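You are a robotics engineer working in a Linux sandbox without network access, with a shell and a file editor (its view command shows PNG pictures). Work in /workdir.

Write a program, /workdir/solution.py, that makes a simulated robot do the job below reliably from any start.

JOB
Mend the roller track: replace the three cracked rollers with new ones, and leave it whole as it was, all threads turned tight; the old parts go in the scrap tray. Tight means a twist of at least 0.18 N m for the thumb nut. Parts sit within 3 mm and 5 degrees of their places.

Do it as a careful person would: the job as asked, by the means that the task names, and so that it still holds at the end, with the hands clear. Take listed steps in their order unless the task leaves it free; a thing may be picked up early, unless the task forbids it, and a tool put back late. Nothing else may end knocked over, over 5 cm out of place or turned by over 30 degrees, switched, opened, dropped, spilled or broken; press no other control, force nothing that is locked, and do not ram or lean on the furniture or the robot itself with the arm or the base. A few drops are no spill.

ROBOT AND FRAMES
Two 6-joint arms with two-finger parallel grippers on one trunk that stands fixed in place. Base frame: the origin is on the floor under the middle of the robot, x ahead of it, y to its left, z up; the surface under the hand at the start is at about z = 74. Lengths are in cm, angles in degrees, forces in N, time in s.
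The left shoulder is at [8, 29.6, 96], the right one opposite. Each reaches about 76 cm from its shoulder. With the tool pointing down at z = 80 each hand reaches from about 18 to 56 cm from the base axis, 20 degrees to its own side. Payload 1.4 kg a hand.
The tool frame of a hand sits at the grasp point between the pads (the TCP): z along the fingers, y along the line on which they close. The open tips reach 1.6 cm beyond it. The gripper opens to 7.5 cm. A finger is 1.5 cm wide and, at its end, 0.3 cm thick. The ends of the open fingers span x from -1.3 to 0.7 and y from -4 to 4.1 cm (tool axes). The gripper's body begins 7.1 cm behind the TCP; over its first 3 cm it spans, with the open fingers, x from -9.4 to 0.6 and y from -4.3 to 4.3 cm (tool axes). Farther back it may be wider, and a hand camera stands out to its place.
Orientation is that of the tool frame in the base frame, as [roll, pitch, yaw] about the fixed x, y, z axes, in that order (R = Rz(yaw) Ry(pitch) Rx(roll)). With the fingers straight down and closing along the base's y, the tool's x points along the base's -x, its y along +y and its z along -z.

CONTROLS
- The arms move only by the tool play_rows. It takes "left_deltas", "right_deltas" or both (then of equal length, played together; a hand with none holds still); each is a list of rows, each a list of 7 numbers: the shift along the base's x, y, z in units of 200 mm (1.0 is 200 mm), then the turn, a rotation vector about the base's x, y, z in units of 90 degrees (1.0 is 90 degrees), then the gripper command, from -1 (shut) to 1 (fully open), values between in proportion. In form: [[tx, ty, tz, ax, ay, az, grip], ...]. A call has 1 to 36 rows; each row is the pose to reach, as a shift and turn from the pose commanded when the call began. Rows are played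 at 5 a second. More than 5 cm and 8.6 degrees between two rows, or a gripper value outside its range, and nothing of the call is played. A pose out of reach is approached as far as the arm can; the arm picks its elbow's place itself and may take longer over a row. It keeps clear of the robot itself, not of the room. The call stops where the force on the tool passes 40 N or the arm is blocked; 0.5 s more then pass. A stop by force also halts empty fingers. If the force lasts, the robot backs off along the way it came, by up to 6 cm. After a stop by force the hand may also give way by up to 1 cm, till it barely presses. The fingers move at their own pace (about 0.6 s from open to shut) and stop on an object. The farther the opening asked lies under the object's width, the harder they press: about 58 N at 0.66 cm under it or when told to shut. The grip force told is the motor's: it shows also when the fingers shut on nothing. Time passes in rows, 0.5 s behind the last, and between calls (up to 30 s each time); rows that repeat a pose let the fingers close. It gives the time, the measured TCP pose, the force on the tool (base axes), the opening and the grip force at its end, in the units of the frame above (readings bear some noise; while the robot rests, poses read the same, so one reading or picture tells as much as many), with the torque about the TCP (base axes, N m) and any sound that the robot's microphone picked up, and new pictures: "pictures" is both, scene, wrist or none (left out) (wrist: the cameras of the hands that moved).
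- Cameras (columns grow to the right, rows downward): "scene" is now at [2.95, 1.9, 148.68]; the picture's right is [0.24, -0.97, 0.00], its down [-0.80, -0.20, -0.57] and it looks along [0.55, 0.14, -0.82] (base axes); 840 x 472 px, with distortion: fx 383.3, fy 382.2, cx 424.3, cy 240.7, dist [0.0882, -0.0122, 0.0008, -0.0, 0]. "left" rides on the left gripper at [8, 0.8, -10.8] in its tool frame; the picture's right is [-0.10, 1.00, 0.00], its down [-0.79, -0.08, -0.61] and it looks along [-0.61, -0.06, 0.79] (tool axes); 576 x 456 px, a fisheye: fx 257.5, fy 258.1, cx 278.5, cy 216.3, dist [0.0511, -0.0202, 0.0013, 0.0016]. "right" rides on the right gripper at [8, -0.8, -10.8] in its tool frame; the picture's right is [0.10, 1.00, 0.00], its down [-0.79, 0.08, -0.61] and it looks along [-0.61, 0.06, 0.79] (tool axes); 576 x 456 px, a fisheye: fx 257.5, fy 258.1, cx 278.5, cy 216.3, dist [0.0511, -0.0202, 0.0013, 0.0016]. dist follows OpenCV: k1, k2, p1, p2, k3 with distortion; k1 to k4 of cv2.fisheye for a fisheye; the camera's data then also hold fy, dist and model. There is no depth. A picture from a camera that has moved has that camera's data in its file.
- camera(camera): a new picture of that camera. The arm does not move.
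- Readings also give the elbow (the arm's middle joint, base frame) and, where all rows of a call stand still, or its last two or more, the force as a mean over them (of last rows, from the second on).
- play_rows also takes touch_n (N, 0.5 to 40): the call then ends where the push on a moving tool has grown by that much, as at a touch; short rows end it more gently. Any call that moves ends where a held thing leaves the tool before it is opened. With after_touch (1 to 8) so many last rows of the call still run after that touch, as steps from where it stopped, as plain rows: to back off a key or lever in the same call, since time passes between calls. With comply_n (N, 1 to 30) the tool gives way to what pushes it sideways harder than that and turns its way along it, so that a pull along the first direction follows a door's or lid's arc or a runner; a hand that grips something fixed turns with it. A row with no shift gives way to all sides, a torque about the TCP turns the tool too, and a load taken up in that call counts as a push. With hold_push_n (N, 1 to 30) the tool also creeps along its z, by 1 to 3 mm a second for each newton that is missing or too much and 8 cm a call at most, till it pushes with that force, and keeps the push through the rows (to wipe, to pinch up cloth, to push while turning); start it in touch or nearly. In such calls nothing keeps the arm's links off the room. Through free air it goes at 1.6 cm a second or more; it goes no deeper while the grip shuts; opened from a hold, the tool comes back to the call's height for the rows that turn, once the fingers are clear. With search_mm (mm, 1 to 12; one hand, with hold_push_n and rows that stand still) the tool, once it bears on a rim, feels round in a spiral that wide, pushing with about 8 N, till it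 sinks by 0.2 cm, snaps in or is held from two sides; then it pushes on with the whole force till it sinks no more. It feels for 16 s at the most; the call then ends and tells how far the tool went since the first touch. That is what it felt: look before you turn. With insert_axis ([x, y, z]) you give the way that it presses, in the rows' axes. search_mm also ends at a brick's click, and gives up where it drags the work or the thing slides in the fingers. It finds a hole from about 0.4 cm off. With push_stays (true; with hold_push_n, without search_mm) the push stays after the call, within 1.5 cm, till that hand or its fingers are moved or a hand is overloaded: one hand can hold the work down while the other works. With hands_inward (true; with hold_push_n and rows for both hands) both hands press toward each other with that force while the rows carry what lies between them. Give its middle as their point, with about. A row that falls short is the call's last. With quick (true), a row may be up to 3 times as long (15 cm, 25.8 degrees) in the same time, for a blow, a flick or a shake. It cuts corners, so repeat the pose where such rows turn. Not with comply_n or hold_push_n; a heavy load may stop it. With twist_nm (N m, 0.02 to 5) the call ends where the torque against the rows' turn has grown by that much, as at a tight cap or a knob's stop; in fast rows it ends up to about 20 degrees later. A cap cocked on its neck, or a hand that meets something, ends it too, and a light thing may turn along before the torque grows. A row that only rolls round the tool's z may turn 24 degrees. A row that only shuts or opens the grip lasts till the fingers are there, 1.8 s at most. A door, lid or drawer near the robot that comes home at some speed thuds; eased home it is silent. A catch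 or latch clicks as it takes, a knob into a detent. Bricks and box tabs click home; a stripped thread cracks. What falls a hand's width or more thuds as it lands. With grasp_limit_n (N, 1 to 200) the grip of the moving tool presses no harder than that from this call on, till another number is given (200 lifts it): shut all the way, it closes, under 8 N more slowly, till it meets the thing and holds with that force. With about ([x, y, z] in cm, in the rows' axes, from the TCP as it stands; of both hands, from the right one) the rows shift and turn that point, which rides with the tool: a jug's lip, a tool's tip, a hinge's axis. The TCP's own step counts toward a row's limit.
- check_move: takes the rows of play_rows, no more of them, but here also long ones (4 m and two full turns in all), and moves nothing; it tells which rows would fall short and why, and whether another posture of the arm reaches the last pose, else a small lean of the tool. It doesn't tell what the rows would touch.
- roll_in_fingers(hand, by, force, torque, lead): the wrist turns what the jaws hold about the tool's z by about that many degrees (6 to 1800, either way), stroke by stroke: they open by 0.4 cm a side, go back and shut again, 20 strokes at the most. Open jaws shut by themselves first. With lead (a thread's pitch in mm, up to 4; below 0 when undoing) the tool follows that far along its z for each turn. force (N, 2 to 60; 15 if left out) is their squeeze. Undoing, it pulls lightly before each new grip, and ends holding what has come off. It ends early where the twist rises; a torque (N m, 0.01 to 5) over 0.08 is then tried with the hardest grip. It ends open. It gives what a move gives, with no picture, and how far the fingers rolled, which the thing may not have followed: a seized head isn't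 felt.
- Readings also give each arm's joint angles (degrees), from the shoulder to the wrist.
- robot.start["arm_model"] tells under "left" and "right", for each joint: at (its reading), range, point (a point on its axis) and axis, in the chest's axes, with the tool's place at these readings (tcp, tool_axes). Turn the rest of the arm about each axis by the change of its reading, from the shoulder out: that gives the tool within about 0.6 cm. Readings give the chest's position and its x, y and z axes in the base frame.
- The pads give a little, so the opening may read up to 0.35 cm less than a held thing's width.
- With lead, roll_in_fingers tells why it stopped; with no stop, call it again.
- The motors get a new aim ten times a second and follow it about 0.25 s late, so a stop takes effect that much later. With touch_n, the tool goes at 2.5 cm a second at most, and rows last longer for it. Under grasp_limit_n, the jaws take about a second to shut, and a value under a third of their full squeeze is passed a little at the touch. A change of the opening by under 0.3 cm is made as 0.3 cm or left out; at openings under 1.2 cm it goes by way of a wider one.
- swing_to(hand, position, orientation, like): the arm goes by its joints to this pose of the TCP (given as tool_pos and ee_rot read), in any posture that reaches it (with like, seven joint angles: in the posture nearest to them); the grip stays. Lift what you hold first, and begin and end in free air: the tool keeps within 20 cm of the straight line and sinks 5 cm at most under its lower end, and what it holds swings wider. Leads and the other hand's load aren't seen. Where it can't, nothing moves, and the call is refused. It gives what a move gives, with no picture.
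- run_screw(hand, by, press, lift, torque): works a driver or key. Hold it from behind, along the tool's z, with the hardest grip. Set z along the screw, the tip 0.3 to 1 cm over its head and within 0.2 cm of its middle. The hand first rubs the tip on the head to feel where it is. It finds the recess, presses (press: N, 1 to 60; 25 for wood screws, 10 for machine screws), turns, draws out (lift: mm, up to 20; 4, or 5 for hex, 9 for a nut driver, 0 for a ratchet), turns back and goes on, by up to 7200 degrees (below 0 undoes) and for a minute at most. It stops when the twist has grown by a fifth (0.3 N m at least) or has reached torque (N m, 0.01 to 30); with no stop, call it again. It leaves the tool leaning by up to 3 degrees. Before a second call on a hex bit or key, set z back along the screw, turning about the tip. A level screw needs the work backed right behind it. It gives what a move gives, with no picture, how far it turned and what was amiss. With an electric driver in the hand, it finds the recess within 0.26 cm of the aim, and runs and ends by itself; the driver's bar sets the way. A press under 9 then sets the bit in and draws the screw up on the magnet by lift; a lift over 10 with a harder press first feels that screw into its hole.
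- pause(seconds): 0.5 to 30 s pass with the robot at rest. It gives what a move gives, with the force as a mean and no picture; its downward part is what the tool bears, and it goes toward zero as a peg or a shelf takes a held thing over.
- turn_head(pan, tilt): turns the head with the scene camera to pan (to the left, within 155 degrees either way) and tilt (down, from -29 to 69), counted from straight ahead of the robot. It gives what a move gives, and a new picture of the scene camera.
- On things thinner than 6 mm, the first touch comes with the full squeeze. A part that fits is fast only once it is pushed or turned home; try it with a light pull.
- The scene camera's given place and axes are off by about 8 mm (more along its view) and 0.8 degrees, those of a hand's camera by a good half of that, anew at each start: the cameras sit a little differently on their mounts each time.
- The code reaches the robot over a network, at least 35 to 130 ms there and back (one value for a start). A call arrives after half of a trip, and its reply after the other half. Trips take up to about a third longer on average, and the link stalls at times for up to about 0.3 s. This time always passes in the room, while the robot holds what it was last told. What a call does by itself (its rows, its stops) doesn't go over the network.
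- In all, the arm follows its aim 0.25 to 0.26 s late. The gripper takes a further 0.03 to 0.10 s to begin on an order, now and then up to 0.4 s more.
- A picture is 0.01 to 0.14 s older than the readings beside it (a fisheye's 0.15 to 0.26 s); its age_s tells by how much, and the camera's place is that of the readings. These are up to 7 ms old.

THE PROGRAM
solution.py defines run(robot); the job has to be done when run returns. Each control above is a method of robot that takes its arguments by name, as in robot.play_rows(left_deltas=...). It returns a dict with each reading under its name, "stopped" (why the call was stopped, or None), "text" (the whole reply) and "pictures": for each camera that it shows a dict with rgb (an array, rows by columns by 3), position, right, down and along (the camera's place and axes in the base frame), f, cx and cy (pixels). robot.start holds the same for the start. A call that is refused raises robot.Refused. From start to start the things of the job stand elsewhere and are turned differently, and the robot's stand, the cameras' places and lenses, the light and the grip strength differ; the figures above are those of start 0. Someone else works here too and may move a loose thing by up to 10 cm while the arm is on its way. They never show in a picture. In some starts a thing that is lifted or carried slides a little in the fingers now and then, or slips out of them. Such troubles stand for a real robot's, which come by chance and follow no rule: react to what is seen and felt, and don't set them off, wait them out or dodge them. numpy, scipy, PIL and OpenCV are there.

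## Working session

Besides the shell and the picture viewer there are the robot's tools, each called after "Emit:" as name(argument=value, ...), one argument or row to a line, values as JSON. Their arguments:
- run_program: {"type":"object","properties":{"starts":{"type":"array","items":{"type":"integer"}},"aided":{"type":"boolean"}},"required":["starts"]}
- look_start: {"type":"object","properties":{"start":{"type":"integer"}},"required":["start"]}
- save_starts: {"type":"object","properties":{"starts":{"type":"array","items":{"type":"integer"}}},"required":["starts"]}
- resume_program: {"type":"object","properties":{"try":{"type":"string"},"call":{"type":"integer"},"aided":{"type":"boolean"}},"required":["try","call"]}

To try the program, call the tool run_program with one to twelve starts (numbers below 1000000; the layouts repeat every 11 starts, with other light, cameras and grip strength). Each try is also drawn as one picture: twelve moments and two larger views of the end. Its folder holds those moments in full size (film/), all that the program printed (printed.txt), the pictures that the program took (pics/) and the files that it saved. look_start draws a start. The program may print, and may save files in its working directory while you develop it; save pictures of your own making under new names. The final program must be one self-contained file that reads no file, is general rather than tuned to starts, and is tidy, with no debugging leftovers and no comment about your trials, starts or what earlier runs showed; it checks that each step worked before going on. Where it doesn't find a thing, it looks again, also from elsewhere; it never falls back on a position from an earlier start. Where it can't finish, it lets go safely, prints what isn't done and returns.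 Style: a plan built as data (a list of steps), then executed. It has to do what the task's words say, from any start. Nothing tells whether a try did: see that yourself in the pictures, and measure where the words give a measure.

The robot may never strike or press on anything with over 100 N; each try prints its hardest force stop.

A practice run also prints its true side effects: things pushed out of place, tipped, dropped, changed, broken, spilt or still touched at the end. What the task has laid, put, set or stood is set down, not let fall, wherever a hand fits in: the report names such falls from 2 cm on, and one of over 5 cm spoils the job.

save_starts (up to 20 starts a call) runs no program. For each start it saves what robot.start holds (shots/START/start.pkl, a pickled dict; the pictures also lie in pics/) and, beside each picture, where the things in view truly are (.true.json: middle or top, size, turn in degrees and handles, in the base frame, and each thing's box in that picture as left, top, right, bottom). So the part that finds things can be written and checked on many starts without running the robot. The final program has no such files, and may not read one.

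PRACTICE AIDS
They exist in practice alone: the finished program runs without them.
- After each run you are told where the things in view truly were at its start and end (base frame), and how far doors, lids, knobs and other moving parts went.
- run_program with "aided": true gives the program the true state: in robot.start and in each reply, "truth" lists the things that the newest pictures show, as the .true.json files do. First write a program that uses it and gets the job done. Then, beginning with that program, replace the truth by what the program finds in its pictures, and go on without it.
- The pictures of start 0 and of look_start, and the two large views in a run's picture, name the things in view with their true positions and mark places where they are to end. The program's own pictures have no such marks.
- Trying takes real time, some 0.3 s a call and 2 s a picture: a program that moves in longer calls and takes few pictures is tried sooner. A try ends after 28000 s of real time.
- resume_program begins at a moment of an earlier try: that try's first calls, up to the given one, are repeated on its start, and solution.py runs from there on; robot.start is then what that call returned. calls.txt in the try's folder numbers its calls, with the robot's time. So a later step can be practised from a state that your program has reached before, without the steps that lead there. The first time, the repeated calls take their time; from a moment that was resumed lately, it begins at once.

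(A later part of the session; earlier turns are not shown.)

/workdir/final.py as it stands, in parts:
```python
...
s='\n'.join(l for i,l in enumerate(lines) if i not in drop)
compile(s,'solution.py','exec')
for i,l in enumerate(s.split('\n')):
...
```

View /workdir/tmp/a.png

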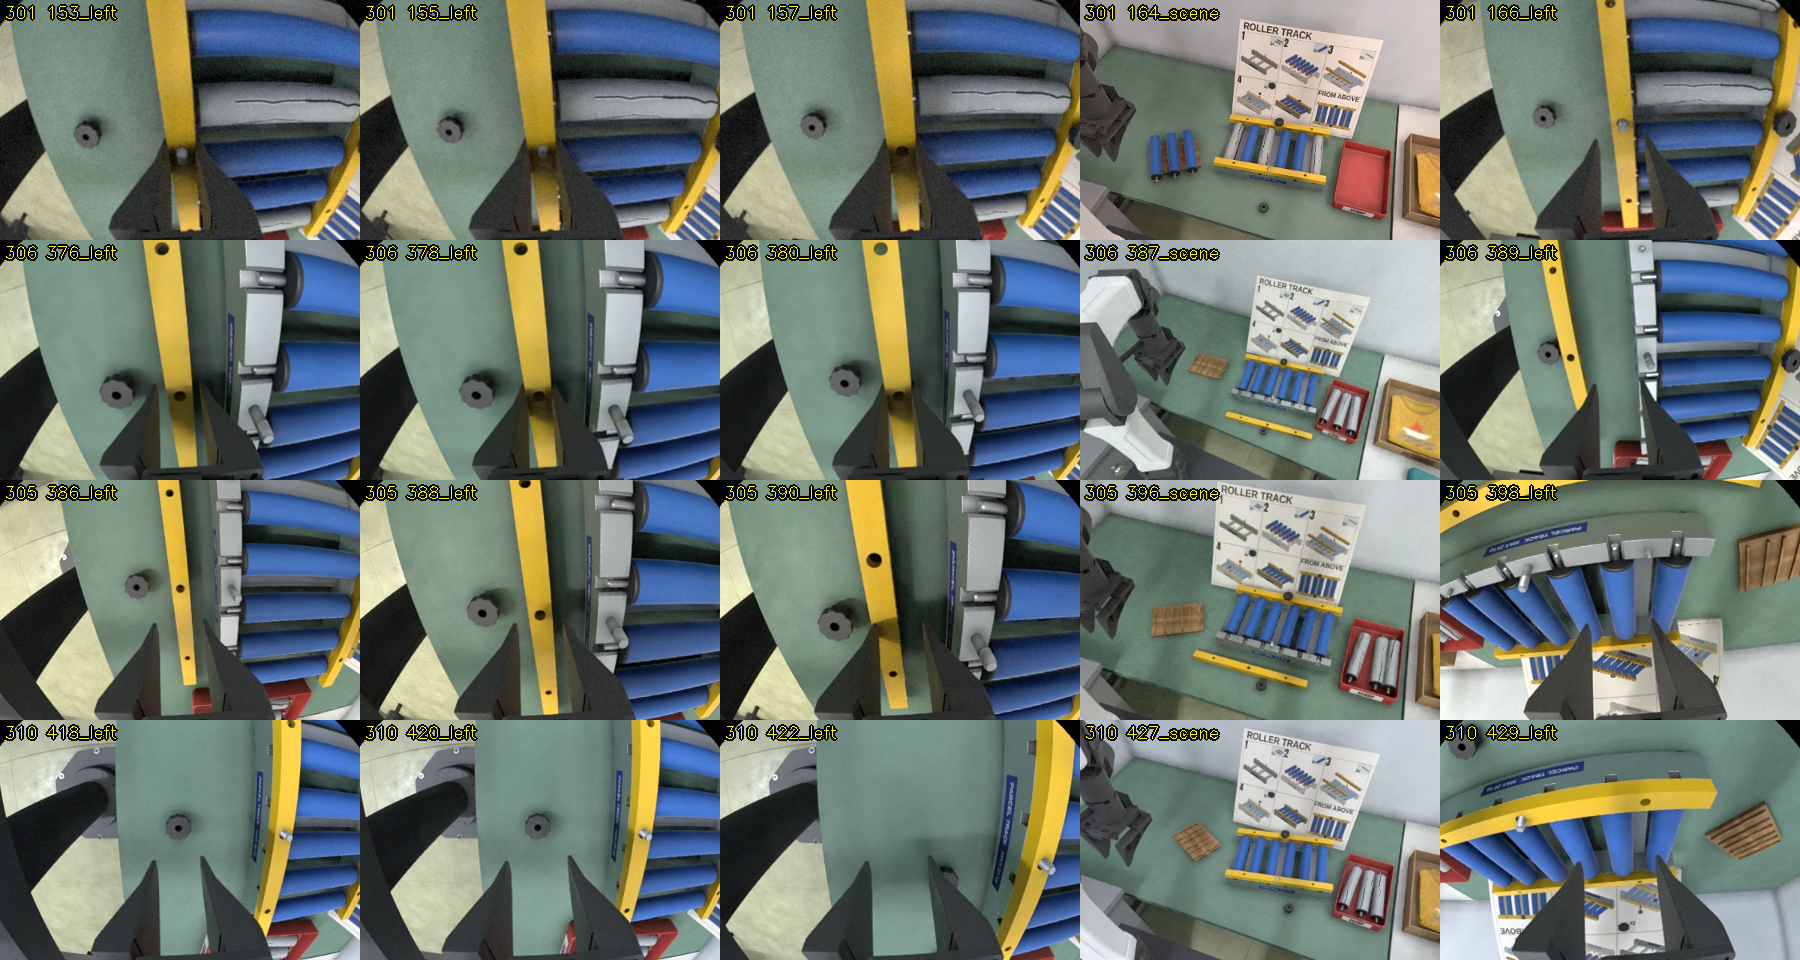

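```bash
cd /workdir && cmp solution.py runs/052_start312/solution.py && echo same-as-run && python - <<'E'
import ast,collections,re
s=open('solution.py').read(); t=ast.parse(s)
loads=collections.Counter([n.id for n in ast.walk(t) if isinstance(n,ast.Name) and isinstance(n.ctx,ast.Load)]+[n.attr for n in ast.walk(t) if isinstance(n,ast.Attribute) and isinstance(n.ctx,ast.Load)]+[n.value for n in ast.walk(t) if isinstance(n,ast.Constant) and isinstance(n.value,str)])
print('unused defs',[n.name for n in ast.walk(t) if isinstance(n,(ast.FunctionDef,ast.ClassDef)) and not loads[n.name] and not n.name.startswith('__')])
for f in ast.walk(t):
    if isinstance(f,ast.FunctionDef):
        st={n.id for n in ast.walk(f) if isinstance(n,ast.Name) and isinstance(n.ctx,ast.Store)}; ld={n.id for n in ast.walk(f) if isinstance(n,ast.Name) and isinstance(n.ctx,ast.Load)}
        if st-ld-{'_'}: print('unused local',f.name,st-ld-{'_'})
print('unused attrs',{n.attr for n in ast.walk(t) if isinstance(n,ast.Attribute) and isinstance(n.ctx,ast.Store) and not loads[n.attr]})
print([m for m in re.findall(r'^(?:import|from) .*',s,re.M)])
import numpy as np
# start and end places of the three replaced rollers and of the frame, as reported for 301-312
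D={301:((53.7,14.0),(53.7,14.0),[(52.4,26.9),(53.5,16.5),(55.0,1.0)],[(52.5,26.9),(53.4,16.5),(55.1,1.1)]),
302:((54.6,13.3),(54.6,13.3),[(53.6,26.3),(54.4,15.9),(55.5,.4)],[(53.6,26.4),(54.4,16.0),(55.5,.4)]),
303:((54.3,14.0),(54.3,14.0),[(53.4,27.0),(54.1,16.6),(55.2,1.1)],[(53.4,27.1),(54.1,16.7),(55.1,1.1)]),
304:((54.8,12.6),(54.8,12.6),[(53.6,25.6),(54.6,15.2),(56.0,-.3)],[(53.8,25.6),(54.7,15.3),(56.1,-.2)]),
305:((54.6,13.6),(54.5,13.6),[(54.3,26.6),(54.5,16.2),(54.8,.6)],[(54.3,26.7),(54.3,16.3),(54.9,.7)]),
306:((53.4,18.4),(53.4,18.4),[(51.7,31.3),(53.1,21.0),(55.1,5.5)],[(51.8,31.3),(53.0,21.0),(55.1,5.5)]),
307:((53.9,13.4),(53.9,13.4),[(51.9,26.3),(53.5,16.0),(55.9,.6)],[(52.1,26.4),(53.7,16.1),(55.9,.7)]),
308:((54.3,12.7),(54.2,12.7),[(53.0,25.6),(54.0,15.3),(55.5,-.2)],[(53.1,25.7),(54.2,15.3),(55.6,-.2)]),
309:((55.4,19.2),(55.4,19.3),[(54.5,32.2),(55.3,21.8),(56.4,6.3)],[(54.5,32.3),(55.2,21.9),(56.2,6.3)]),
310:((53.8,13.7),(53.8,13.7),[(51.4,26.5),(53.3,16.3),(56.1,.9)],[(51.4,26.5),(53.1,16.3),(55.9,.9)]),
311:((53.1,19.4),(53.1,19.4),[(51.9,32.3),(52.9,22.0),(54.4,6.4)],[(52.0,32.4),(52.8,22.0),(54.5,6.5)]),
312:((53.7,13.9),(53.7,13.9),[(52.5,26.9),(53.5,16.5),(55.0,1.0)],[(52.6,26.9),(53.6,16.6),(55.0,1.1)])}
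print({k:round(float(np.linalg.norm(np.subtract(e,b),axis=1).max()),2) for k,(f0,f1,b,e) in D.items()})
E
sed -n 1,12p solution.py; tail -45 solution.py
```

```text
same-as-run
unused defs ['run']
unused attrs set()
['import re', 'from contextlib import suppress', 'import cv2', 'import numpy as np', 'from scipy.optimize import least_squares', 'from scipy.spatial.transform import Rotation']
{301: 0.14, 302: 0.1, 303: 0.1, 304: 0.2, 305: 0.22, 306: 0.1, 307: 0.22, 308: 0.2, 309: 0.2, 310: 0.2, 311: 0.14, 312: 0.14}
"""Mends the roller track with the left arm.

The near thumb nut and guide bar come off. Each cracked roller is tilted, drawn from under the far
bar and laid in the scrap tray, and a new one goes in the same way. Then the bar goes back and the
nut is turned tight.

All poses come from fitting the things' outlines to the pictures. make_plan lists the steps that are
left and run carries them out; after a step that fails its check, the robot takes stock and plans anew.
"""
import re
from contextlib import suppress

    cracked = [roller for roller in job.rollers if roller.cracked]
    gaps = [slot for slot in SLOTS if job.roller_in(slot) in [None] + cracked]
    plan = [("scrap the loose cracked roller", "scrap_roller", (r,)) for r in cracked if r.seat is None]
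    if gaps and not job.nut.aside:
        plan += [("take off the near thumb nut", "remove_nut", ())]
    if gaps and not job.bar.aside:
        plan += [("take off the near guide bar", "remove_bar", ())]
    for slot in sorted(gaps, key=lambda slot: job.roller_in(slot) is not None):
        number = SLOTS.index(slot) + 1
        if job.roller_in(slot):
            plan += [(f"scrap cracked roller {number}", "scrap_roller", (job.roller_in(slot),))]
        plan += [(f"fit a sound roller as number {number}", "fit_roller", (slot,))]
    if gaps or job.bar.aside:
        plan += [("check the rollers", "check_rollers", ())]
    if gaps or job.bar.seat is None:
        plan += [("put the guide bar back", "seat_bar", ())]
    if gaps or job.nut.seat is None or not job.threaded:
        plan += [("start the thumb nut", "start_nut", ())]
    if gaps or not job.tight:
        plan += [("tighten the thumb nut", "tighten_nut", ())]
    return plan + [("check the rollers once more", "check_rollers", ()),
                   ("look the track over and clear the hand", "inspect", ())]


def run(robot):
    """Works through the plan; gives up after many setbacks, or several at the same step."""
    job, plan, setbacks = Job(robot), [("mend the track", None, ())], []
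    while len(setbacks) < 20 and (len(setbacks) < 6 or len(set(setbacks[-6:])) > 1):
        what = "take stock"
        try:
            if setbacks:
                job.get_clear()
            job.take_stock()
            plan = make_plan(job)
            while plan:
                what, method, arguments = plan[0]
                getattr(job, method)(*arguments)
                plan.pop(0)
            print("The track is mended.")
            return
        except (Trouble, robot.Refused) as trouble:
            print(f"Could not {what}: {trouble}")
            setbacks.append(what)
    job.give_up()
    print("Not done:", "; ".join(what for what, _, _ in plan))
```

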